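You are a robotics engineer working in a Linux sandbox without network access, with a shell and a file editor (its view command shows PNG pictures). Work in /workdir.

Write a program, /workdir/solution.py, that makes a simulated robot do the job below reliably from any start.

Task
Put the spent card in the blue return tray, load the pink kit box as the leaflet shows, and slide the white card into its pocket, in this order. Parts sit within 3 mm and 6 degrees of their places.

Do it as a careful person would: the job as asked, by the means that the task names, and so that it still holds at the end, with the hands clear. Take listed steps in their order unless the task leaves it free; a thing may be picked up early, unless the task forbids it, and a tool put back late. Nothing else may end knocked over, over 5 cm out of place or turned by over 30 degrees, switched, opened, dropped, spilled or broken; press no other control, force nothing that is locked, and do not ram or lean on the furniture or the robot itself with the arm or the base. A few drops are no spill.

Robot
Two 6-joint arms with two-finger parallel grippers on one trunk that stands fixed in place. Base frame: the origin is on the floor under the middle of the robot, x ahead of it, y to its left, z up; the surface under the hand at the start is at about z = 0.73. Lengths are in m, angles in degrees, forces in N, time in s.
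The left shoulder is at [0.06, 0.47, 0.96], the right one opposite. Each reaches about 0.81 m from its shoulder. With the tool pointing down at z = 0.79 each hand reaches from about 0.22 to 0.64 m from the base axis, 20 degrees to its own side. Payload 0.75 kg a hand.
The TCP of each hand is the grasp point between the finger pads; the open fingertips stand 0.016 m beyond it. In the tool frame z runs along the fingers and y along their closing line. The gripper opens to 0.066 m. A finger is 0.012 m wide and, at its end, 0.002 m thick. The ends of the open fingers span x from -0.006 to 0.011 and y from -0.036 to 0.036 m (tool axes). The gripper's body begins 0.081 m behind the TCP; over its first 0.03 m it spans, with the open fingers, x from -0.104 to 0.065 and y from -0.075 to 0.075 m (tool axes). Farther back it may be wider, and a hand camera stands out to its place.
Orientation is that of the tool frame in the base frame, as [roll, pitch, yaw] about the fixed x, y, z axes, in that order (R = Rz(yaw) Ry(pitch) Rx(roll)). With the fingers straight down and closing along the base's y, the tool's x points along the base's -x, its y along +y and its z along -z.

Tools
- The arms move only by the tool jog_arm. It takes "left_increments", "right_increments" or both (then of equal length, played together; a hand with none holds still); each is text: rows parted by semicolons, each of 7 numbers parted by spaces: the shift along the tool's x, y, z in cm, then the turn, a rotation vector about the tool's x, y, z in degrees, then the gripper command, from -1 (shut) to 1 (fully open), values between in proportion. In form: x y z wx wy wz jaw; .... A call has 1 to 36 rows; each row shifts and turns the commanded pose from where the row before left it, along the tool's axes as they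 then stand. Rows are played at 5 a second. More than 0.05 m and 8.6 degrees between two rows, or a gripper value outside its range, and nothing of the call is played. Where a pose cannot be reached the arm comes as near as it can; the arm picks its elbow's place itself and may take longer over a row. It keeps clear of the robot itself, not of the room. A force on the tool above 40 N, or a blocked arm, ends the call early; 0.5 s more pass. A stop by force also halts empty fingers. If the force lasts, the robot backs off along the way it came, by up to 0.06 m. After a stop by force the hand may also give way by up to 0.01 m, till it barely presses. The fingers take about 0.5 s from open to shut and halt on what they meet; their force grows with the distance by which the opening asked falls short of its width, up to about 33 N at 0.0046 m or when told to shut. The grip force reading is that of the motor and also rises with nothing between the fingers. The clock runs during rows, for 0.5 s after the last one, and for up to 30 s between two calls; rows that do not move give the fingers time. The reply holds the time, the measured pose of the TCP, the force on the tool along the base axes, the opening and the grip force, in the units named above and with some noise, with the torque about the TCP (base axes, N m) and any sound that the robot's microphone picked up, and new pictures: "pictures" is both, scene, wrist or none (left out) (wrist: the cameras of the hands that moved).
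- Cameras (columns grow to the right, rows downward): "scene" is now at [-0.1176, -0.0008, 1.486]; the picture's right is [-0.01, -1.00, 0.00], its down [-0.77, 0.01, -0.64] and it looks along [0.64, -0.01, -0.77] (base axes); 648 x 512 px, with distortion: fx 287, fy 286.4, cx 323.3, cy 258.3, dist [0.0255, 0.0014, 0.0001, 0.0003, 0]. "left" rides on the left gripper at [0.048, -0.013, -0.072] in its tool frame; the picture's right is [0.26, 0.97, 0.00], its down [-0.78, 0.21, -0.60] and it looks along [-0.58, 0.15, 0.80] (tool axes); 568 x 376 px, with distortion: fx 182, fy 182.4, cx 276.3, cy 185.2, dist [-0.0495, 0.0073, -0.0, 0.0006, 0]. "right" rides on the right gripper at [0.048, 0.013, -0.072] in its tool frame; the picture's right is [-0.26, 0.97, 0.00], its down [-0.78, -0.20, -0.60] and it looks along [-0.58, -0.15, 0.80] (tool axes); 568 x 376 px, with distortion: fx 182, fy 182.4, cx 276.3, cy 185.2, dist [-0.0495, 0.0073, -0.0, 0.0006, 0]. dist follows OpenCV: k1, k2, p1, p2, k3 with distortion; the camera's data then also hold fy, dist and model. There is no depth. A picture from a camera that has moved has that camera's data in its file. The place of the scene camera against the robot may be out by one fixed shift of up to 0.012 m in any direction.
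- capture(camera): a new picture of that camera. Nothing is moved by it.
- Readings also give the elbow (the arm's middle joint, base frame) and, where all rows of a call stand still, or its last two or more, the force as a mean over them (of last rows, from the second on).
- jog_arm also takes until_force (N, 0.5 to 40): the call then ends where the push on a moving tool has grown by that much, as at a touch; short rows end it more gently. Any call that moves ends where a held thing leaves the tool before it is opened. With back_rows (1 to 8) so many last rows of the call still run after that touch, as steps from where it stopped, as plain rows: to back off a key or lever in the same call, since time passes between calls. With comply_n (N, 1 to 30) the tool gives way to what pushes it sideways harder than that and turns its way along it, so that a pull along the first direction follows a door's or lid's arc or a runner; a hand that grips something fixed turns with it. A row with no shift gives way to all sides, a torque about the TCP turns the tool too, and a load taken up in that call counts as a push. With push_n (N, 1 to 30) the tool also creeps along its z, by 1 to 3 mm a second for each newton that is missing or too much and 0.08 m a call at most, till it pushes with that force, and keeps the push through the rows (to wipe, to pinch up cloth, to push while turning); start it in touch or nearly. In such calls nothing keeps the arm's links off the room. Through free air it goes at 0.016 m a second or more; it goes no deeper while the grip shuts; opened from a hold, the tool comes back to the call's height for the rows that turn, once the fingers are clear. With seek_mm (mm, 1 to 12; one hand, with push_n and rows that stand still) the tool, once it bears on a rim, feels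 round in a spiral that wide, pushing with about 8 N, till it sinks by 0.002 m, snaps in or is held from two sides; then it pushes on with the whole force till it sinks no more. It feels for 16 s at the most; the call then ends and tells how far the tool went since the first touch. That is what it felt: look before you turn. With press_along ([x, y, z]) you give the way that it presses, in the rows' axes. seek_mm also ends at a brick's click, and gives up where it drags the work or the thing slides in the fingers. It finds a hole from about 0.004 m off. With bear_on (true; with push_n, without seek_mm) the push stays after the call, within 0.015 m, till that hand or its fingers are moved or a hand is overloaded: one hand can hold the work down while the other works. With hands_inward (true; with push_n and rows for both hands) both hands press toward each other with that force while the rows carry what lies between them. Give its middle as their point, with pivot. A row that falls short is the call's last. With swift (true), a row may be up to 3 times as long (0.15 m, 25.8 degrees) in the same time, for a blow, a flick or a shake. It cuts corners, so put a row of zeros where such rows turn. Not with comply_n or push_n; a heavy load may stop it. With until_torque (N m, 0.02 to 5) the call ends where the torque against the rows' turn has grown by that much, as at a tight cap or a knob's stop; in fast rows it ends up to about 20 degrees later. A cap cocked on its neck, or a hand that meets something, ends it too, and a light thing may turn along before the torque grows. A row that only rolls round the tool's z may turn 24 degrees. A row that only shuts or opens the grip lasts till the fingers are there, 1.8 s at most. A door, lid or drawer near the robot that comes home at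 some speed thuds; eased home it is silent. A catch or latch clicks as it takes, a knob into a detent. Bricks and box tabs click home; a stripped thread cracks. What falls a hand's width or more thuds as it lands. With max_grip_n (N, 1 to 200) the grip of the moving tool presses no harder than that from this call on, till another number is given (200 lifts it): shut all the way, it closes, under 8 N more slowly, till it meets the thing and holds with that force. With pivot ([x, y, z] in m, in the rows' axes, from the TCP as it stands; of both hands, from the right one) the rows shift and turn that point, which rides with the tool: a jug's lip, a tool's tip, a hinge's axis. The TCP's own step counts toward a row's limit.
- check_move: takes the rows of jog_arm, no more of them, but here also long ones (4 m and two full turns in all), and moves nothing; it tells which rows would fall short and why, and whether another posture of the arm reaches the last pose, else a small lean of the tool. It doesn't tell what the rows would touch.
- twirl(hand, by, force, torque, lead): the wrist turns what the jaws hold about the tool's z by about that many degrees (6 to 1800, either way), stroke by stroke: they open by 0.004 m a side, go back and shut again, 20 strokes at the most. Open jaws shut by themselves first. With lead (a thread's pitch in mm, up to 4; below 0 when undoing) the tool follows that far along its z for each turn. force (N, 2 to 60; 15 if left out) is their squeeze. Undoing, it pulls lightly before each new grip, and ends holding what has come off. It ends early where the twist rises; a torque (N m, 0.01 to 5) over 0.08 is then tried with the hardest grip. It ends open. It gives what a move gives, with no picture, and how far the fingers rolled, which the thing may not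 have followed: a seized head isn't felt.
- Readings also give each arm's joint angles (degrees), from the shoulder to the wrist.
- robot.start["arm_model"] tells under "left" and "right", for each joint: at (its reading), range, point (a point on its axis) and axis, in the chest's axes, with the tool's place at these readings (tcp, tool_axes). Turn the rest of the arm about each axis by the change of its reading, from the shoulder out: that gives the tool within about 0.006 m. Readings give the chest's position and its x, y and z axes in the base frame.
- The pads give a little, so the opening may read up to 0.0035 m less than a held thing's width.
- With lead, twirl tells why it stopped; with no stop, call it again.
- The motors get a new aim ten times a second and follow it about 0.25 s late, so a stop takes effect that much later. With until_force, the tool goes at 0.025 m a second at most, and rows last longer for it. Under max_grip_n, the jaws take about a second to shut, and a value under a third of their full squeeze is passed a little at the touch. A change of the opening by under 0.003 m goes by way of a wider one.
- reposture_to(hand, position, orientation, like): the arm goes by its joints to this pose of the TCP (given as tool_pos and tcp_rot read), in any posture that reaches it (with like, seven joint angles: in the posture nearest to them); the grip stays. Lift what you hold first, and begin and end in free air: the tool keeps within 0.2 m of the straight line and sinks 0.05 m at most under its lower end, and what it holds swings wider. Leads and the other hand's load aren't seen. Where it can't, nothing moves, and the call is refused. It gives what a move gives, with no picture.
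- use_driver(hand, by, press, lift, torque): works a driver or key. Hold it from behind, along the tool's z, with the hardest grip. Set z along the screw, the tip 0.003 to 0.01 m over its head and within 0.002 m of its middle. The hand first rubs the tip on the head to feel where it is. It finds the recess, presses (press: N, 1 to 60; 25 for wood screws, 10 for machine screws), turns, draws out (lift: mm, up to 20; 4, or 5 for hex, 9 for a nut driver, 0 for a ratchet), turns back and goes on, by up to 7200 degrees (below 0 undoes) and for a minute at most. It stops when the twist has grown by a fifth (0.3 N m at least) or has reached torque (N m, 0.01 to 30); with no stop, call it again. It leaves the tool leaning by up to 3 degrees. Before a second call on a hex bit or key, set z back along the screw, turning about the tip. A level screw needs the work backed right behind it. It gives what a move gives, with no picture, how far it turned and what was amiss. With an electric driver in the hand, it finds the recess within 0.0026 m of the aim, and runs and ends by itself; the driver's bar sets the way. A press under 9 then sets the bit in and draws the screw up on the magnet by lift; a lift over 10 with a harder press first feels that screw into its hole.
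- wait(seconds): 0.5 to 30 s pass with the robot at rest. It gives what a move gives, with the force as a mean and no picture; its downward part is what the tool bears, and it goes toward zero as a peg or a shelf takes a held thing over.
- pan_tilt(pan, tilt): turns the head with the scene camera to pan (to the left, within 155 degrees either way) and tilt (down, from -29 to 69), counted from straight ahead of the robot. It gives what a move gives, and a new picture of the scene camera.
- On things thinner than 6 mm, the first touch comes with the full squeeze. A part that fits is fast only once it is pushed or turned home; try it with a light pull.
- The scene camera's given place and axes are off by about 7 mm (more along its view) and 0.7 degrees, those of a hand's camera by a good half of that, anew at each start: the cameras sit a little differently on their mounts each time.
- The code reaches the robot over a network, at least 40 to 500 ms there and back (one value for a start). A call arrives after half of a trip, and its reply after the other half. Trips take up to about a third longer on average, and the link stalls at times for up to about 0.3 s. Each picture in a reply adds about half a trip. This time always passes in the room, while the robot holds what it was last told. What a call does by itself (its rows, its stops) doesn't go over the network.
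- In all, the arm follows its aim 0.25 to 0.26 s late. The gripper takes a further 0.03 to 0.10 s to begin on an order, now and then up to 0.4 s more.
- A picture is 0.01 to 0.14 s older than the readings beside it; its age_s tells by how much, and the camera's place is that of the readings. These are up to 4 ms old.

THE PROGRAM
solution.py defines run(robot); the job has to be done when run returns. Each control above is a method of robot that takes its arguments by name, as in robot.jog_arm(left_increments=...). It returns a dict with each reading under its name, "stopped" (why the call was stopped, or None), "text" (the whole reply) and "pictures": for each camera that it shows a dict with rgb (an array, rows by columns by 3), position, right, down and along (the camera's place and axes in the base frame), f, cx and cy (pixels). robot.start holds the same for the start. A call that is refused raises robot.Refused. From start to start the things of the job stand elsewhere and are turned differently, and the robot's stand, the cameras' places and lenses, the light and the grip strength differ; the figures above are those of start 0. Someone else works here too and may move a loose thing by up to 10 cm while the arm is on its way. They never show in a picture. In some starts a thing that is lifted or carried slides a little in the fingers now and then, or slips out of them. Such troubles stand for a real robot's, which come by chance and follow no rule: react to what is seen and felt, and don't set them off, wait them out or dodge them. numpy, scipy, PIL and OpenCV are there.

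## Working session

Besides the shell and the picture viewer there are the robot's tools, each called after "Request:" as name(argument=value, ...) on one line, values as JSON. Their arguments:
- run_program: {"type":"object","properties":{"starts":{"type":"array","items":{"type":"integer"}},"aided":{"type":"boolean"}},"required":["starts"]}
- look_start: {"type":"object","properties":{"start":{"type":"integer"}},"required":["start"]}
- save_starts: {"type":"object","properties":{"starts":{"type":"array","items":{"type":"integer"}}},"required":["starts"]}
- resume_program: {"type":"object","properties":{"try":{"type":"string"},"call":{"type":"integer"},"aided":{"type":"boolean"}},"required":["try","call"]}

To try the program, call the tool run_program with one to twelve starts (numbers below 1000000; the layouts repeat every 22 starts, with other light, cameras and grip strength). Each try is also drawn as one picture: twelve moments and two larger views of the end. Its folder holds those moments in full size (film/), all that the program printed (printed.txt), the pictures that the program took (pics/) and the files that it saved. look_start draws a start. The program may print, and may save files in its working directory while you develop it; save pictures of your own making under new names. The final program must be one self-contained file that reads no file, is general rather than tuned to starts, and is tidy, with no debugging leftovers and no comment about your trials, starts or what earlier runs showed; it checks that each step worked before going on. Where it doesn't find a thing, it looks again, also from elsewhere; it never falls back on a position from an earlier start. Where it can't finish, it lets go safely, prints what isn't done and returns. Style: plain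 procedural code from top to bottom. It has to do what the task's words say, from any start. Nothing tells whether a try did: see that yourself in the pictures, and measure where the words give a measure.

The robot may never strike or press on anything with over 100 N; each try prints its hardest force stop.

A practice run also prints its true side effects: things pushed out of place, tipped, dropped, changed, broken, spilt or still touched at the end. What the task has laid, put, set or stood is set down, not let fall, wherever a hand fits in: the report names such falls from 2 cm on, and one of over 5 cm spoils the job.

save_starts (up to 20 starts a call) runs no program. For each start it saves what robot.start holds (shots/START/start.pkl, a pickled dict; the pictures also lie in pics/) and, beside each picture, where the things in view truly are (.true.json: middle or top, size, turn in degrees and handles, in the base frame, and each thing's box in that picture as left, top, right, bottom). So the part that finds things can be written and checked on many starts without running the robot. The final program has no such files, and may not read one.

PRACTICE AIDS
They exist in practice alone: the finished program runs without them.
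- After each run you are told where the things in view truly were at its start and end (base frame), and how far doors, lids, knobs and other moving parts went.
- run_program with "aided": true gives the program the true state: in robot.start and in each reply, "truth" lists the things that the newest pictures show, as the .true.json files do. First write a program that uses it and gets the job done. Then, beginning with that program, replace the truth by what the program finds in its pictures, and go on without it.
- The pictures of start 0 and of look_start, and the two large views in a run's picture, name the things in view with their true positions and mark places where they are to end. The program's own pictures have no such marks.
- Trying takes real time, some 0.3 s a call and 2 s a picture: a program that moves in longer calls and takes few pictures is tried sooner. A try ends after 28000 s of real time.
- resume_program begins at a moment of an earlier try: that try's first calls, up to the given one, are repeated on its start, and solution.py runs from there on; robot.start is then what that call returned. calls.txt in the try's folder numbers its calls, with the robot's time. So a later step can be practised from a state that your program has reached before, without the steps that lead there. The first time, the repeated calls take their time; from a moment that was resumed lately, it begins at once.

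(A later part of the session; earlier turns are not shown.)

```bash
        a, b = np.clip(at - half, 1, last), np.clip(at + half, 0, last)
        middle = (total[row, b] - total[row, a - 1]) / (b - a + 1)
        a, b = np.clip(at - half - 3, 0, last), np.clip(at + half + 3, 0, last)
        banks = (light[row, a] + light[row, b]) / 2
        even = (np.abs(light[row, a] - light[row, b]) < 0.4 * banks) & (tint[row, a] < 0.45) & (tint[row, b] < 0.45)
        return (1 - middle / banks) * even / 0.18
    if kind == NEST:
        return rise(light) / outside(light, 4) * (outside(tint, 4) < 0.45) * (inside(tint, 4) < 0.55) / 0.012
    if kind == DARK:
        return rise(light) / (inside(light) + 8) * (inside(light, 9) < 125) / 0.05
    if kind == BLUE:
        return -rise(blue - red) / inside(light) * (inside(blue - red) > 0.4 * inside(light)) / 0.04
    if kind == YELLOW:
        return -rise(green - blue) / inside(light) * (inside(green - blue) > 0.25 * inside(light)) / 0.025
    return np.sqrt((rise(colours) ** 2).mean(2)) / (inside(light, 3) + outside(light, 3)) * 2 / 0.015


def find_edges(view, pose, edges, reach):
    """Search across each visible edge sample. Gives those found, where, their normals, and how many were visible."""
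    relative = inverse(view["pose"]) @ pose
    points = apply(relative, edges[:, :3])
    uv = project(view, points)
    along = project(view, apply(relative, edges[:, :3] + 1e-4 * edges[:, 3:6])) - uv
    out = project(view, apply(relative, edges[:, :3] + 1e-4 * edges[:, 6:9])) - uv
    normal = unit(along[:, ::-1] * [1, -1])
    scale = (normal * out).sum(1) * 1e4
    normal *= np.sign(scale)[:, None]
    seen = (points[:, 2] > 0.02) & (np.hypot(points[:, 0], points[:, 1]) < 2.3 * points[:, 2])
    if seen.any():
        seen &= look_up(view["free"], np.stack([uv - 2 * normal, uv + 2 * normal], 1)).min(1) > 0.99
    edges, uv, normal, scale = edges[seen], uv[seen], normal[seen], np.abs(scale[seen])
    if not len(edges):
        return edges, uv, normal, 0
    steps = np.arange(-np.ceil(reach) - 8, np.ceil(reach) + 8.1, 0.5)
    lines = uv[:, None] + steps[:, None] * normal[:, None]
    colours = sum(look_up(view["image"], lines + k * normal[:, None, ::-1] * [1, -1]) for k in (-1, 0, 1)) / 3
    free = look_up(view["free"], lines) > 0.99
    strength = np.zeros(free.shape)
    for kind in np.unique(edges[:, 9]):
        rows = edges[:, 9] == kind
        strength[rows] = edge_strength(kind, colours[rows], scale[rows] * 0.005)
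    strength = np.maximum(strength, 0) * (free & np.roll(free, 3, 1) & np.roll(free, -3, 1))
    before, after = np.roll(strength, 1, 1), np.roll(strength, -1, 1)
    peaks = (strength > 1) & (strength >= before) & (strength >= after) & (np.abs(steps) <= reach)
    merit = peaks * np.sqrt(strength) * (1 - 0.5 * (steps / reach) ** 2)
    best, row = merit.argmax(1), np.arange(len(edges))
    a, b, c = before[row, best], strength[row, best], after[row, best]
    offset = steps[best] + 0.25 * (a - c) / np.minimum(a - 2 * b + c, -1e-6)
    found = merit[row, best] > 0
    return edges[found], (uv + offset[:, None] * normal)[found], normal[found], len(edges)


def fit(views, model, guess, spread, reaches):
    """Fit a model's edges to pictures, from a guess with this spread along and about its own axes.

    model(eye, reach) gives the edges seen from a point of its own frame.
    Gives the pose, what the pictures tell of it (an information matrix), and the number and share of edges that fit.
    """
    pose, prior = guess, np.diag(1 / np.square(spread))
    for reach in reaches:
        matches = [find_edges(v, pose, model(apply(inverse(pose), v["pose"][:3, 3]), reach), reach) for v in views]
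        width = max(reach * 0.45, 1.0)
        for _ in range(3):
            misses, slopes = [], []
            for view, (edges, uv, normal, _) in zip(views, matches):
                relative = inverse(view["pose"]) @ pose
                points = apply(relative, edges[:, :3])
                nudged = project(view, points + 1e-5 * np.vstack([np.zeros(3), relative[:3, :3].T])[:, None])
                across = ((nudged - uv) * normal).sum(2)
                slope = (across[1:] - across[0]).T * 1e5
                misses.append(across[0])
                slopes.append(np.hstack([slope, np.cross(edges[:, :3], slope)]))
            miss, slope = np.concatenate(misses), np.vstack(slopes)
            weight = 1 / (1 + (miss / width) ** 2) ** 2 / width ** 2
            info = slope.T @ (slope * weight[:, None])
            pull = slope.T @ (weight * miss) + prior @ untwist(inverse(guess) @ pose)
            pose = pose @ twist(-np.linalg.solve(info + prior, pull))
    good = int((np.abs(miss) < 0.9).sum())
    return dict(pose=pose, info=info, good=good, share=good / max(sum(m[3] for m in matches), 1))


def spread_of(mm, degrees):
    return np.r_[np.broadcast_to(mm, 3) * 1e-3, np.broadcast_to(degrees, 3) * DEG]


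def box_edges(eye, reach):
    """The edges of the rim and the insert that show from this point."""
    edges = []
    for s in (1, -1):
        if s * eye[0] < OUTER[0] - 0.005 and eye[2] > RIM:
            edges.append(segment((s * OUTER[0], -0.18, RIM), (s * OUTER[0], 0.18, RIM), (s, 0, 1), PINK))
        if s * eye[1] < OUTER[1] - 0.005 and eye[2] > RIM:
            edges.append(segment((-0.13, s * OUTER[1], RIM), (0.13, s * OUTER[1], RIM), (0, s, 1), PINK))
        if (s * eye[0] - RIM_INNER[0]) * np.sign(eye[2] - RIM) > 0.005:
            edges.append(segment((s * RIM_INNER[0], -0.17, RIM), (s * RIM_INNER[0], 0.17, RIM), (-s, 0, 1), PINK))
        if s * eye[0] < INNER[0] - 0.02:
            edges.append(segment((s * INNER[0], -0.165, FOAM), (s * INNER[0], 0.165, FOAM), (-s, 0, 0), PINK))
        if s * eye[1] < INNER[1] - 0.005:
            edges.append(segment((-0.125, s * INNER[1], FOAM), (0.125, s * INNER[1], FOAM), (0, -s, 0), PINK))
    edges += [segment((-0.125, y, FOAM), (0.125, y, FOAM), (0, 1, 0), SLOT) for y in SLOTS]
    if reach < 5:
        for kind, places in NESTS.items():
            rim = ring(NEST_RADIUS[kind], FOAM, NEST, 24, kind == "stopper")
            edges += [rim + np.r_[place, np.zeros(8)] for place in places]
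    edges = np.vstack(edges)
    rays = eye - edges[:, :3]
    at_rim = edges[:, :3] + rays * np.clip((RIM - edges[:, 2]) / np.maximum(rays[:, 2], 1e-6), 0, 1)[:, None]
    return edges[(edges[:, 2] > FOAM + 0.01) | (np.abs(at_rim[:, :2]) < np.array(RIM_INNER) - 0.003).all(1)]


def finger_solids(width):
    """Both fingers as convex solids in the tool's frame."""
    blade = [(8, 0, 15), (-1.5, 0, 15), (8, 2.2, 15), (-1.5, 2.2, 15), (18.2, 4, -35), (18.2, 23.2, -35),
             (-22.7, 5.3, -45), (-22.7, 23.2, -45)]
    heel = [(x, y, z) for y in (5, 23.5) for x, z in ((18.2, -35), (26, -43), (29, -50), (28, -56), (22, -62),
                                                     (20, -75), (-20, -75), (-27, -57), (-22.7, -45))]
    return [(np.array(solid) * 1e-3 + [0, width / 2, 0]) * [1, s, 1] for s in (1, -1) for solid in (blade, heel)]


def finger_edges(eye, reach):
    """The outline of the open fingers, in the tool's frame."""
    edges = []
    for s in (1, -1):
        a, b, c, o, p = (np.array([(8, -0.2, 15.1), (-1.4, -0.4, 15.3), (-22.7, 5.3, -45), (8, 2.2, 15),
                                   (18.2, 23.2, -35)]) * 1e-3 + [0, OPEN / 2, 0]) * [1, s, 1]
        edges += [segment(b, c, (-1, -s, 0), DARK, 30)[2:], segment(a, b, (0, -s, 1), DARK, 8)[1:-1],
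                  segment(o, p, (1, s, 0), DARK, 30)[1:27 if s * eye[1] < 0 else 18]]
    return np.vstack(edges)


# ---------------------------------------------------------------- looking and calibrating

CAL_SPREAD = np.r_[0.015, 0.015, 0.004, np.array([2, 1, 1, 3, 3, 4] + [0.5] * 12) * DEG, spread_of(4, 0.35)]


def as_view(picture, pose):
    image = picture["rgb"].astype(np.float32)
    free = np.zeros(image.shape[:2], np.float32)
    free[2:-2, 2:-2] = 1
    return dict(picture, image=image, free=free, pose=pose)


def calibrate(hand):
    """Find the arm's joint errors, its place and its camera's mount from all it has seen of box and fingers."""
    arm = arms[hand]
    for _ in range(3):
        normal, pull = np.diag(1 / CAL_SPREAD ** 2), -arm["cal"] / CAL_SPREAD ** 2
        for age, sight in enumerate(reversed(arm["sights"])):
            slope, info = np.zeros((6, 27)), sight["info"]
            if sight["q"] is None:
                camera = mount_of(hand)
                slope[:, 21:] = np.eye(6)
            else:
                tool, frames = true_chain(hand, sight["q"])
                camera, joints = tool @ mount_of(hand), joint_twists(frames, np.zeros(3))
                slope[:3, :3] = np.eye(3)
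                slope[:, 3:21] = np.hstack([joints, joints * np.sin(sight["q"]), joints * np.cos(sight["q"])])
                slope[:3, 21:24] = slope[3:, 24:] = tool[:3, :3]
                slope[:3, 24:] = np.cross(tool[:3, 3], tool[:3, :3].T).T
                play = joints @ joints.T * ((0.02 if age == 0 else 0.07) * DEG) ** 2
                info = info @ np.linalg.inv(np.eye(6) + play @ info)
            miss = untwist(sight["camera"] @ inverse(camera))
            if arm.get("settled"):
                info = info / (1 + miss @ info @ miss / 60)
            normal += slope.T @ info @ slope
            pull += slope.T @ info @ miss
        arm["cal"] = arm["cal"] + np.linalg.solve(normal, pull)


def hand_view(hand):
    """A picture from a hand's camera, with the fingers blanked."""
    picture = note(world["robot"].capture(camera=hand))["pictures"][hand]
    view = as_view(picture, tool_of(hand) @ mount_of(hand))
    for solid in finger_solids(arms[hand]["width"]):
        blank(view, view["free"], apply(inverse(mount_of(hand)), solid))
    return dict(view, hand=hand, q=arms[hand]["q"])


def sight_fingers(hand, view):
    """Find where the camera sits on the hand from the outline of the open fingers."""
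    own = as_view(view, mount_of(hand))
    starts = [np.zeros(3)] + [0.006 * s * axis for s in (1, -1) for axis in np.eye(3)]
    fits = [fit([own], finger_edges, shift(*s), spread_of(6, 0.3), (16, 11, 7, 4, 2.5, 2)) for s in starts]
    best = max(fits, key=lambda f: f["good"])
    if best["share"] > 0.6:
        arms[hand]["sights"].append(dict(q=None, camera=inverse(best["pose"]) @ own["pose"], info=best["info"]))
        calibrate(hand)
    return best["share"] > 0.6


def without(view, covers):
    """The view with these things blanked."""
    free = view["free"].copy()
    for thing in covers:
        blank(view, free, apply(inverse(view["pose"]) @ pose_of(thing), corners(size_of(thing)) * 1.1))
    return dict(view, free=free)


def fit_box(view, rough):
    """Fit the box to a picture; from several guesses if its place there is only roughly known."""
    view = without(view, [t for t in things if t["at"] in ("hand", "box")])
    if not rough:
        return fit([view], box_edges, np.eye(4), spread_of(20, 4), (8, 4, 2.5, 2))
    fits = []
    for x, y in ((0, 0), (0.03, 0), (-0.03, 0), (0, 0.03), (0, -0.03)):
        fits.append(fit([view], box_edges, shift(x, y, 0), spread_of(25, 3), (34, 26, 18, 11, 7, 4, 2.5, 2)))
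        if fits[-1]["share"] > 0.72:
            break
    return max(fits, key=lambda f: f["good"])


def sight_box(hand, view, rough=False):
    """Refine the arm's calibration, and the view's pose, if the box shows in the view."""
    found = fit_box(view, rough)
    usable = found["share"] > 0.5 and found["good"] > (150 if rough else 60)
    if usable:
        arms[hand]["sights"].append(dict(q=view["q"], camera=inverse(found["pose"]) @ view["pose"], info=found["info"]))
        calibrate(hand)
        view["pose"] = true_chain(hand, view["q"])[0] @ mount_of(hand)
    return usable


def look(hand):
    view = hand_view(hand)
    sight_box(hand, view)
    return view


def find_box():
    """Find the box with the head's camera, which fixes the frame that all else is given in."""
    for pan, tilt in ((0, 50), (15, 45), (-15, 55)):
        picture = note(world["robot"].pan_tilt(pan=pan, tilt=tilt))["pictures"]["scene"]
        view = as_view(picture, camera_pose(picture))
        red, green, blue = view["image"].transpose(2, 0, 1)
        pink = np.minimum(red - green, 2 * (blue - green) + (red - green) / 4) > 0.3 * (view["image"].mean(2) + 12)
        count, labels, stats, _ = cv2.connectedComponentsWithStats(cv2.erode(pink.astype(np.uint8), np.ones((2, 2))))
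        if count < 2:
            continue
        rows, columns = np.nonzero(labels == 1 + stats[1:, cv2.CC_STAT_AREA].argmax())
        table = 0.73
        outline = on_level(view, np.column_stack([columns, rows]), table + RIM)
        guess = shift(np.percentile(outline[:, 0], 99.5) - OUTER[0], np.percentile(outline[:, 1], [0.5, 99.5]).mean(), table)
        fits = [fit([view], box_edges, guess @ shift(x, 0, 0) @ turn("z", yaw), spread_of(20, (1, 1, 6)), (9, 6, 4, 2.5, 2))
                for x in (0, -0.02) for yaw in (0, 8, -8)]
        found = max(fits, key=lambda f: f["good"])
        if found["share"] > 0.5:
            world["base"] = inverse(shift(*found["pose"][:2, 3], table) @ turn("z", yaw_of(found["pose"])))
            world["head"] = inverse(found["pose"]) @ view["pose"]
            return dict(view, pose=world["head"])
    raise Trouble("the kit box is not in sight")


def head_view():
    return as_view(note(world["robot"].capture(camera="scene"))["pictures"]["scene"], world["head"])


E
cat > src/30_motion.py <<'E'
# ---------------------------------------------------------------- things and clearance

# A thing's own frame is at the middle of its foot. Plates are long in x and thin in y.
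SIZES = {"pin": (0.03, 0.03, 0.05), "stopper": (0.031, 0.027, 0.034), "bump stop": (0.04, 0.04, 0.046),
         "divider": (0.262, 0.003, 0.096), "spent card": (0.21, 0.001, 0.074), "white card": (0.21, 0.001, 0.074),
         "tray": (0.235, 0.11, 0.045)}


def size_of(thing):
    return np.array(SIZES[thing["kind"]])


def pose_of(thing):
    return tool_of(thing["hand"]) @ thing["pose"] if thing["at"] == "hand" else thing["pose"]


def corners(size):
    return np.array(list(itertools.product((-0.5, 0.5), (-0.5, 0.5), (0, 1)))) * size


def skin(low, high, step=0.012):
    """Points all over the faces of a block."""
    grid = np.array(list(itertools.product(*[np.linspace(a, b, int(np.ceil((b - a) / step)) + 1) for a, b in zip(low, high)])))
    return grid[(np.isclose(grid, low) | np.isclose(grid, high)).any(1)]


def block(low, high, pose=np.eye(4)):
    low, high = np.array(low, float), np.array(high, float)
    return inverse(pose @ shift(*(low + high) / 2)), (high - low) / 2


BODY_BLOCKS = [((-0.021, -0.073, -0.1), (0.021, 0.073, -0.076)), ((-0.03, -0.035, -0.1), (0.032, 0.035, -0.085)),
               ((-0.04, -0.02, -0.135), (0.015, 0.02, -0.1)), ((-0.11, -0.022, -0.137), (-0.04, 0.022, -0.096))]
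BODY = np.vstack([skin(*b) for b in BODY_BLOCKS])
WRIST = skin((-0.025, -0.033, -0.035), (0.07, 0.033, 0.035), 0.02)
FORE = np.vstack([skin((-0.11, -0.033, -0.035), (0, 0.033, 0.03), 0.025), skin((-0.3, -0.02, -0.02), (-0.11, 0.02, 0.02), 0.04)])
LENS = np.vstack([skin((-0.009, -0.009, -0.018), (0.009, 0.009, 0), 0.009)])
FINGER = np.array([(x, y, z) for z in np.r_[0.016:-0.076:-0.0065] for x in
                   np.linspace(np.interp(-z, (-0.016, 0.055, 0.076), (-0.002, -0.027, -0.02)),
                               np.interp(-z, (-0.016, 0.035, 0.05, 0.062, 0.076), (0.009, 0.018, 0.03, 0.023, 0.02)), 3)
                   for y in (np.interp(-z, (-0.016, 0.06), (0, 0.006)), np.interp(-z, (-0.016, 0.035), (0.002, 0.0235)))])


def fixtures():
    """The table, the box on its track, the leaflet behind it and the robot's own plate, as blocks."""
    blocks = [block((-1, -2, -1), (1, 2, 0)), block((-0.195, -0.215, 0), (0.2, 0.215, 0.042)),
              block((-0.17, -0.205, 0), (0.17, 0.205, 0.07)), block((-0.14, -0.19, 0), (0.14, 0.19, FOAM)),
              block((-0.16, -0.114, 0.133), (-0.148, 0.114, 0.182)), block((0.19, -0.23, 0), (0.5, 0.23, 0.6)),
              block((-1, -1, 0), (0.17, 1, 0.86), world["base"])]
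    for half in (np.eye(4), turn("z", 180)):
        blocks += [block((INNER[0], -OUTER[1], 0), (OUTER[0], OUTER[1], RIM), half),
                   block((-OUTER[0], INNER[1], 0), (OUTER[0], OUTER[1], RIM - 0.012), half),
                   block((-OUTER[0], RIM_INNER[1], 0), (OUTER[0], OUTER[1], RIM), half)]
    return blocks


def blocks_of(thing, pose):
    x, y, z = size_of(thing) * (0.5, 0.5, 1)
    if thing["kind"] == "tray":
        return [block(*b, pose @ half) for half in (np.eye(4), turn("z", 180))
                for b in (((x - 0.006, -y, 0), (x, y, z)), ((-x, y - 0.006, 0), (x, y, z)))]
    if thing["kind"] in NESTS:
        return [block((-0.9 * r, -0.9 * r, low), (0.9 * r, 0.9 * r, high), pose) for r, low, high in PROFILES[thing["kind"]]]
    return [block((-x, -y, 0), (x, y, z), pose)]


def arm_blocks(hand):
    tool, frames = true_chain(hand, arms[hand]["q"])
    return [block(*b, tool) for b in BODY_BLOCKS] + [
        block((-0.03, -0.057, -0.08), (0.065, 0.057, 0.016), tool), block(WRIST.min(0), WRIST.max(0), frames[4]),
        block(FORE.min(0), FORE.max(0), frames[3])]


def obstacles(hand, but=(), other_arm=True):
    """All that the arm and what it holds must keep clear of."""
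    blocks = fixtures() + (arm_blocks(OTHER[hand]) if other_arm else [])
    for thing in things:
        if thing is not arms[hand]["held"] and not any(thing is t for t in but):
            blocks += blocks_of(thing, pose_of(thing))
    return np.array([b[0] for b in blocks]), np.array([b[1] for b in blocks])


def distance(points, blocks):
    """The least distance between points and blocks, up to 0.06 m; below zero where they overlap."""
    frames, halves = blocks
    middle = (points.min(0) + points.max(0)) / 2
    away = np.maximum(np.abs(frames[:, :3, :3] @ middle + frames[:, :3, 3]) - halves, 0)
    near = np.linalg.norm(away, axis=1) < np.linalg.norm(points.max(0) - middle) + 0.06
    if not near.any():
        return 0.06
    gap = np.abs(frames[near, :3, :3] @ points.T + frames[near, :3, 3:]) - halves[near, :, None]
    deepest = gap.max(1).min()
    return deepest if deepest < 0 else min(np.sqrt(np.square(np.maximum(gap, 0)).sum(1).min()), 0.06)


def clearance(hand, q, width, blocks, load=None):
    """How near the arm comes to the blocks at these joint readings; load are points that ride with the tool."""
    if q is None:
        return -1.0
    tool, frames = true_chain(hand, q)
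    finger = FINGER + [0, width / 2, 0]
    groups = [apply(tool, np.vstack([finger, finger * [1, -1, 1]])),
              apply(tool, np.vstack([BODY, apply(mount_of(hand), LENS)])),
              np.vstack([apply(frames[4], WRIST), apply(frames[3], FORE)])]
    least = 0.06
    for points in groups + ([] if load is None else [apply(tool, load)]):
        least = min(least, distance(points, blocks))
        if least < 0:
            break
    return least


def load_of(hand):
    held = arms[hand]["held"]
    if held is None:
        return None
    x, y, z = size_of(held) * (0.5, 0.5, 1)
    return apply(held["pose"], skin((-x, -y, 0), (x, y, z)))


# ---------------------------------------------------------------- moving

def play(hand, commands, rest=0):
    """Send the arm through these joint commands."""
    arm, rows = arms[hand], []
    pose = arm["command"]
    for q in commands:
        goal = chain(hand, q)[0]
        step = untwist(inverse(pose) @ goal)
        count = int(max(np.linalg.norm(step[:3]) / 0.045, np.linalg.norm(step[3:]) / (8 * DEG))) + 1
        for k in range(count):
            after = blend(pose, goal, 1 / (count - k))
            rows.append(untwist(inverse(pose) @ after) * np.repeat([100, 1 / DEG], 3))
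            pose = after
    rows += [np.zeros(6)] * rest
    for k in range(0, len(rows), 36):
        text = "; ".join(" ".join(f"{v:.5f}" for v in (*row, arm["jaw"])) for row in rows[k:k + 36])
        reply = note(world["robot"].jog_arm(**{hand + "_increments": text}))
        if reply["stopped"]:
            arm["command"] = read_pose(reply, hand)
            raise Trouble(f"the {hand} arm stopped: {reply['stopped']}")
    arm["command"] = pose


def commanded(hand):
    q = solve_joints(hand, arms[hand]["command"])
    return arms[hand]["q"] if q is None else q


def follow(hand, path, rest=1, keep=0.06 * DEG):
    """Go through these joint readings. Friction makes each joint trail its command, so the command leads by as much."""
    arm = arms[hand]
    command, last, commands = commanded(hand), arm["q"], []
    start, way = arm["q"], np.zeros(6)
    for q in path:
        moving = np.abs(q - last) > keep
        way = np.where(moving, np.sign(q - last), way)
        command = np.where(moving, q - np.where(way > 0, arm["lag"][0], arm["lag"][1]), command)
        command[2] = max(command[2], JOINT_LOW[2] - DEG)
        last = np.where(moving, q, last)
        commands.append(command)
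    play(hand, commands, rest)
    return way, start


def learn(hand, way, start):
    """Keep how far each joint trailed its command in a move through free air."""
    arm = arms[hand]
    trail = arm["q"] - commanded(hand)
    for j in np.flatnonzero(way):
        k = int(way[j] < 0)
        stuck = abs(arm["q"][j] - start[j]) < 0.05 * DEG
        arm["lag"][k, j] += 0.7 * (trail[j] - arm["lag"][k, j]) - stuck * way[j] * 0.05 * DEG
        if (arm["lag"][1, j] - arm["lag"][0, j]) < 0:
            arm["lag"][1 - k, j] = arm["lag"][k, j]


def straight(hand, start, goal, step):
    """The joint readings along a straight line of the tool, or None if it leaves the arm's range."""
    move = untwist(inverse(start) @ goal)
    count = int(max(np.linalg.norm(move[:3]) / step, np.linalg.norm(move[3:]) / (step * 200 * DEG))) + 1
    path = [joints_for(hand, within_reach(hand, blend(start, goal, (k + 1) / count), REACH + 0.002)) for k in range(count)]
    return None if any(q is None for q in path) else path


def glide(hand, goal, step=0.01, rest=1, free=True):
    """Move the tool along a straight line, by so much a row."""
    path = straight(hand, tool_of(hand), goal, step)
    if path is None:
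        raise Trouble(f"the {hand} arm does not reach")
    moved = follow(hand, path, rest)
    if free:
        learn(hand, *moved)


def settle(hand, goal, tolerance=0.001, point=(0, 0, 0.01), tries=7):
    """Correct the pose till this point of the tool is within the tolerance of where it should be."""
    for _ in range(tries):
        tool = tool_of(hand)
        if np.linalg.norm(apply(tool, point) - apply(goal, point), axis=-1).max() < tolerance:
            return True
        glide(hand, goal)
    return False


def sweep(a, b):
    """Joint readings from a to b, in steps that suit one row."""
    count = int(np.max(np.abs(b - a) / (np.array([3.2, 3.2, 4, 6, 6, 7]) * DEG))) + 1
    return [a + (b - a) * (k + 1) / count for k in range(count)]


def raised(hand, pose, z):
    return within_reach(hand, shift(0, 0, max(z - pose[2, 3], 0)) @ pose, REACH - 0.004)


def routes(hand, goal):
    """Ways from here to the goal: direct, or up, over and down."""
    here, start, end = tool_of(hand), arms[hand]["q"], joints_for(hand, goal)
    if end is None:
        return
    yield sweep(start, end)
    for z in (0.12, 0.2, 0.27, 0.33, 0.4):
        for back in (0, 0.06):
            first, last = (pose @ shift(0, 0, -back) for pose in (here, goal))
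            legs = [straight(hand, a, b, 0.03) for a, b in (
                (here, first), (first, raised(hand, first, z)), (raised(hand, last, z), last), (last, goal))]
            over = joints_for(hand, raised(hand, last, z))
            if over is not None and all(leg is not None for leg in legs):
                yield legs[0] + legs[1] + sweep(legs[1][-1], over) + legs[2] + legs[3]


def travel(hand, goal, but=()):
    """Go to a pose by the first way that keeps well clear of everything."""
    blocks, load, width = obstacles(hand, but), load_of(hand), arms[hand]["width"]
    ends = [tool_of(hand)[:3, 3], goal[:3, 3]]
    room = [min(clearance(hand, q, width, blocks, load), 0.025) for q in (arms[hand]["q"], joints_for(hand, goal))]
    best, best_spare = None, -0.015
    for path in routes(hand, goal):
        spare = 1.0
        for q in path:
            at = true_chain(hand, q)[0][:3, 3]
            need = min([0.025] + [r - 0.004 + 0.1 * np.linalg.norm(at - end) for r, end in zip(room, ends)])
            gap = clearance(hand, q, width, blocks, load)
            spare = min(spare, gap - need if gap > min(need, 0.003) else -1)
            if spare < best_spare:
                break
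        if spare > best_spare:
            best, best_spare = path, spare
        if spare >= 0:
            break
    if best is None:
        raise Trouble(f"the {hand} arm finds no clear way")
    learn(hand, *follow(hand, best + best[-1:], rest=2))


def grip(hand, width, rest=4):
    """Open or shut the fingers to this width."""
    arms[hand]["jaw"] = float(np.clip(2 * width / OPEN - 1, -1, 1))
    play(hand, [], rest)


def home_pose(hand):
    return world["base"] @ shift(0.33, 0.5 * SIDE[hand], 1.08) @ pointing(0, 0)


def go_home(hand):
    if np.linalg.norm(tool_of(hand)[:3, 3] - home_pose(hand)[:3, 3]) > 0.03:
        travel(hand, home_pose(hand))


def get_ready():
    """Clear the head's view, find the box, and calibrate both arms on it."""
    for hand in HANDS:
        follow(hand, sweep(arms[hand]["q"], joints_for(hand, home_pose(hand))))
    find_box()
    for hand in HANDS:
        s, seen, fingers = SIDE[hand], 0, 0
        for x, y, z, swing, tilt, roll in ((-0.1, 0.08, 0.29, 0, 0, 0), (-0.12, 0.12, 0.28, 0, -12, 50),
                                           (-0.16, 0.02, 0.28, -35, 22, -25), (-0.05, 0.08, 0.27, 35, 25, 20),
                                           (-0.02, 0.03, 0.26, 0, 40, 0), (-0.1, 0.16, 0.27, 10, 5, -45)):
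            pose = shift(x, s * y, z) @ pointing(heading_to(hand, (x, s * y)) + s * swing, tilt) @ turn("z", s * roll)
            travel(hand, within_reach(hand, pose, 0.59))
            view = hand_view(hand)
            if fingers < 2:
                fingers += sight_fingers(hand, view)
                view["pose"] = tool_of(hand) @ mount_of(hand)
            seen += sight_box(hand, view, rough=seen < 3)
        if seen < 4 or not fingers:
            raise Trouble(f"the {hand} camera does not make out the box")
        arms[hand]["settled"] = True
        calibrate(hand)
        go_home(hand)


E
cat > dev/harness.py <<'E'

import pickle as _pk, time as _time, traceback as _tb, sys as _sys
_LOG=[]
class _Rec:
    def __init__(s,robot):
        s._r=robot; s.start=robot.start; s.Refused=robot.Refused; _LOG.append(dict(robot.start,call='start',args={},tag='start'))
    def __getattr__(s,name):
        def f(**k):
            fr=_sys._getframe(1); st=[]
            while fr and len(st)<9 and fr.f_code.co_name not in('run','_main'): st.append(fr.f_code.co_name); fr=fr.f_back
            r=getattr(s._r,name)(**k)
            _LOG.append(dict(r,call=name,args=k,tag='<'.join(st),cal={h:(a['cal'].copy(),a['mount'].copy()) for h,a in arms.items()},base=world.get('base'),head=world.get('head'),
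                things=[{a:(b.copy() if isinstance(b,np.ndarray) else b) for a,b in t.items()} for t in things]))
            return r
        return f
def dbg(*a): print(f'[{len(_LOG)-1}]',*a)
def fmt(P): return '(%.1f %.1f %.1f | yaw %.1f lean %.1f)'%(*(P[:3,3]*1e3),yaw_of(P),lean_of(P))
def truth(): 
    return next((r['truth'] for r in reversed(_LOG) if r.get('truth')),[])
np.set_printoptions(suppress=True,linewidth=200,precision=2)
_main=run
def run(robot):
    t=_time.process_time(); w=_time.time()
    try: _main(_Rec(robot))
    except Exception: print(_tb.format_exc())
    finally:
        _pk.dump(_LOG,open('log.pkl','wb')); print('cpu',_time.process_time()-t,'wall',_time.time()-w,'calls',len(_LOG),'pics',sum(len(r.get('pictures',())) for r in _LOG)); print(' \n'*3000)
E
cat > src/40_parts.py <<'E'
PROFILES = {"pin": [(0.015, 0, 0.005), (0.01, 0.005, 0.05)], "stopper": [(0.015, 0, 0.01), (0.012, 0.01, 0.034)],
            "bump stop": [(0.02, 0, 0.03), (0.004, 0.03, 0.046)]}
E
cat > dev/e4.py <<'E'
def run(robot):
    begin(robot); get_ready()
    T0={}
    for t in _LOG[0]['truth']: T0.setdefault(t['name'],[]).append(t)
    B=np.array(T0['spent card'][0]['centre'])*[1,1,0]+[.152,0,.73]; dbg('base',fmt(world['base']),B)
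    for h in HANDS: dbg(h,arms[h]['cal'][:3]*1e3,arms[h]['cal'][3:21]/DEG,mount_of(h)[:3,3]*1e3,len(arms[h]['sights']),arms[h]['lag']/DEG)
    names={'flanged pin':'pin','hex stopper':'stopper','bump stop':'bump stop','divider':'divider','order card':'white card','spent card':'spent card'}
    for n,k in names.items():
        for t in T0[n]:
            things.append(dict(kind=k,at='table',pose=shift(*(np.r_[t['centre'][:2],t['foot_top_z'][0]]-B))@turn('z',t['yaw']+(90 if k=='divider' else 0))))
    t=T0['blue return tray'][0];things.append(dict(kind='tray',at='table',pose=shift(*(np.r_[t['top'][:2],.73]-B))@turn('z',t['yaw'])))
    def view(h,target,hd,tilt,back,side=0):
        P=shift(*target)@pointing(hd,tilt)@shift(-back*.55,side,-back)
        c=clearance(h,joints_for(h,P),OPEN,obstacles(h))
        if c<.012: dbg('skip',h,target,hd,tilt,c); return
        travel(h,P) ; ok=settle(h,P); v=hand_view(h); f=fit_box(v,False); dbg(h,target,hd,tilt,ok,'box',f['good'],round(f['share'],2),untwist(f['pose'])*[1e3,1e3,1e3,57,57,57]); sight_box(h,v)
    def cam(h,eye,target,roll=0):
        z=unit(np.array(target,float)-eye);x=unit(np.cross([0,0,1],z));C=shift(*eye);C[:3,:3]=np.column_stack([x,np.cross(z,x),z])
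        P=C@turn('x',-roll)@inverse(mount_of(h));c=clearance(h,joints_for(h,P),OPEN,obstacles(h))
        if c<.012: dbg('skip',h,eye,target,c); return
        travel(h,P) ; v=hand_view(h); f=fit_box(v,False); dbg(h,eye,target,'box',f['good'],round(f['share'],2),untwist(f['pose'])*[1e3,1e3,1e3,57,57,57]); sight_box(h,v)
    h='right'
    for k in NESTS:
        t=max((t for t in things if t['kind']==k),key=lambda t:-t['pose'][1,3] if k!='stopper' else t['pose'][1,3]);p=t['pose'][:3,3]
        for tilt,dz in((0,.04),(35,.035)):
            P=shift(*p)@shift(0,0,SIZES[k][2]+dz)@pointing(heading_to(h,p)+(0 if k!='stopper' else 35),tilt)@shift(0,0,0)
            P=shift(*(-P[:2,2]*.05),-.02*(tilt>0))@P
            c=clearance(h,joints_for(h,P),OPEN,obstacles(h))
            if c>.008: travel(h,P); dbg(k,tilt,settle(h,P)); look(h)
    for eye,tg in(((-.26,-.1,.24),(-.15,-.1,.16)),((-.17,-.2,.27),(-.155,-.1,.17)),((-.22,-.14,.27),(-.15,-.1,.17)),((-.15,-.3,.2),(0,-.2,.05)),((.0,-.4,.2),(.1,-.38,0)),((-.1,-.3,.3),(.2,-.2,.1))):
        cam(h,np.array(eye),tg,15)
    P=shift(-.03,-.06,.16)@pointing(35,20)
    if clearance(h,joints_for(h,P),OPEN,obstacles(h))>.008: travel(h,P); look(h)
    go_home(h); h='left'
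    p=[t for t in things if t['kind']=='white card'][0]['pose'][:3,3]
    for eye,tg in((p+(-.15,.03,.17),p+(0,.05,0)),(p+(-.2,.05,.1),p+(0,.05,0)),(p+(-.1,.2,.22),p+(0,.05,0)),(p+(-.08,.03,.25),p+(0,.05,0)),((-.26,.1,.24),(-.15,.1,.16)),((-.155,.18,.28),(-.155,.1,.17))):
        cam(h,np.array(eye),tg,15)
    go_home(h); head_view()
E
cat > build.sh <<'E'
#!/bin/bash
# build.sh            -> final program;  build.sh dev [experiment] -> with logging harness
cd /workdir
if [ "$1" = dev ]; then cat src/*.py $2 dev/harness.py | sed 's/#DBG //' > solution.py; else cat src/*.py | grep -v '#DBG ' > solution.py; fi
python3 -m py_compile solution.py && wc -l solution.py; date
E
chmod +x build.sh; ./build.sh dev dev/e4.py
```

```text
923 solution.py
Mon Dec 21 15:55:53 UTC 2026
```

Request:
run_program(starts=[4], aided=true)

```text
start 4: the program ran to its end; ended at 141 s after 63 calls; force stops 0; side effects: none; picture: runs/007_start4/film.png
truly, at the start (base frame, m): spent card middle [0.418, 0.0, 0.907], turned -90.0 degrees; blue return tray top [0.648, -0.389, 0.733], turned -85.0 degrees; divider middle [0.588, 0.435, 0.786], turned -100.0 degrees; divider middle [0.58, 0.385, 0.786], turned -100.0 degrees; flanged pin middle [0.334, -0.367, 0.755], turned -111.0 degrees; flanged pin middle [0.457, -0.239, 0.755], turned -47.0 degrees; flanged pin middle [0.513, -0.431, 0.759], turned 31.0 degrees; hex stopper middle [0.336, -0.106, 0.747], turned -149.0 degrees; hex stopper middle [0.336, -0.175, 0.747], turned 85.0 degrees; hex stopper middle [0.373, -0.243, 0.747], turned -23.0 degrees; bump stop middle [0.528, -0.365, 0.757], turned -79.0 degrees; bump stop middle [0.494, -0.52, 0.753], turned -121.0 degrees; order card middle [0.571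, 0.335, 0.775], turned -10.0 degrees; kit box middle [0.564, 0.0, 0.844], turned -90.0 degrees; picking tray middle [0.47, -0.365, 0.735], turned -90.0 degrees; return tray middle [0.648, -0.389, 0.752], turned -85.0 degrees
truly, at the end (base frame, m): spent card middle [0.418, 0.0, 0.907], turned -90.0 degrees; blue return tray top [0.648, -0.389, 0.733], turned -85.0 degrees; divider middle [0.588, 0.435, 0.786], turned -100.0 degrees; divider middle [0.58, 0.385, 0.786], turned -100.0 degrees; flanged pin middle [0.334, -0.367, 0.755], turned -111.0 degrees; flanged pin middle [0.457, -0.239, 0.755], turned -47.0 degrees; flanged pin middle [0.513, -0.431, 0.759], turned 31.0 degrees; hex stopper middle [0.336, -0.106, 0.747], turned -149.0 degrees; hex stopper middle [0.336, -0.175, 0.747], turned 85.0 degrees; hex stopper middle [0.373, -0.243, 0.747], turned -23.0 degrees; bump stop middle [0.528, -0.365, 0.757], turned -79.0 degrees; bump stop middle [0.494, -0.52, 0.753], turned -121.0 degrees; order card middle [0.571, 0.335, 0.775], turned -10.0 degrees; picking tray middle [0.47, -0.365, 0.735], turned -90.0 degrees; slotted stand middle [0.58, 0.385, 0.745], turned -100.0 degrees
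```

```bash
cd /workdir; cat > pr.sh <<'E'
#!/bin/bash
# print log of run N (default newest)
cd /workdir/runs; n=${1:-$(ls | tail -1 | cut -c1-3)}
for d in $(printf %03d $((10#$n)))_*${2:+start$2}; do echo "== $d"; grep -v '^ *$' $d/printed.txt | cut -c1-${W:-260}; done
E
chmod +x pr.sh; ./pr.sh
```

```text
== 007_start4
[31] base (-564.9 -1.1 -730.0 | yaw 0.3 lean 0.0) [0.57 0.   0.73]
[31] right [-0.99 -2.49  1.05] [-0.43 -0.24  0.25  1.94  1.27  3.2  -0.33  0.    0.06 -0.11 -0.12  0.09  0.25 -0.09  0.04  0.09 -0.13 -0.07] [ 48.99  14.   -79.21] 8 [[-0.3   0.18 -0.25  0.32 -0.27 -0.34]
 [-0.3   1.18 -0.25  0.32  0.56 -0.18]]
[31] left [6.13 1.94 2.01] [ 0.13 -0.05  0.09 -1.48  2.36  4.67 -0.25  0.33  0.2  -0.12  0.07  0.04 -0.2  -0.2  -0.12 -0.07 -0.26  0.02] [ 53.52 -11.07 -71.13] 8 [[ 0.88 -0.64  0.13 -0.92 -0.44  0.64]
 [ 0.88  0.84  0.27 -0.92  0.3   0.64]]
[35] pin 0 True
[41] bump stop 0 True
[42] skip right [-0.26 -0.1   0.24] (-0.15, -0.1, 0.16) 0.010039314850537018
[44] right [-0.17 -0.2   0.27] (-0.155, -0.1, 0.17) box 350 0.89 [-0.82  0.83  0.32  0.24  0.07  0.09]
[44] skip right [-0.22 -0.14  0.27] (-0.15, -0.1, 0.17) 0.007084127120684042
[46] right [-0.15 -0.3   0.2 ] (0, -0.2, 0.05) box 75 0.97 [-1.13  0.74  3.72  0.05  0.58  0.22]
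[48] right [ 0.  -0.4  0.2] (0.1, -0.38, 0) box 0 0.0 [0. 0. 0. 0. 0. 0.]
[50] right [-0.1 -0.3  0.3] (0.2, -0.2, 0.1) box 191 0.96 [-0.4   1.31  1.06  0.16  0.38  0.08]
[53] skip left [-0.15  0.36  0.18] [0.   0.39 0.01] 0.011282025113186588
[53] skip left [-0.2   0.39  0.11] [0.   0.39 0.01] 0.004619481951825844
[55] left [-0.1   0.54  0.23] [0.   0.39 0.01] box 114 1.0 [-2.83 -1.09  2.46 -0.1  -0.03 -0.49]
[57] left [-0.08  0.36  0.26] [0.   0.39 0.01] box 0 0.0 [0. 0. 0. 0. 0. 0.]
[59] left [-0.26  0.1   0.24] (-0.15, 0.1, 0.16) box 98 0.41 [ 1.1   2.02 -0.97 -0.1   0.03 -0.89]
[61] left [-0.15  0.18  0.28] (-0.155, 0.1, 0.17) box 354 0.88 [ 0.41 -0.14 -0.71 -0.11 -0.2  -0.02]
cpu 6.900419363999999 wall 152.03208994865417 calls 64 pics 30
```

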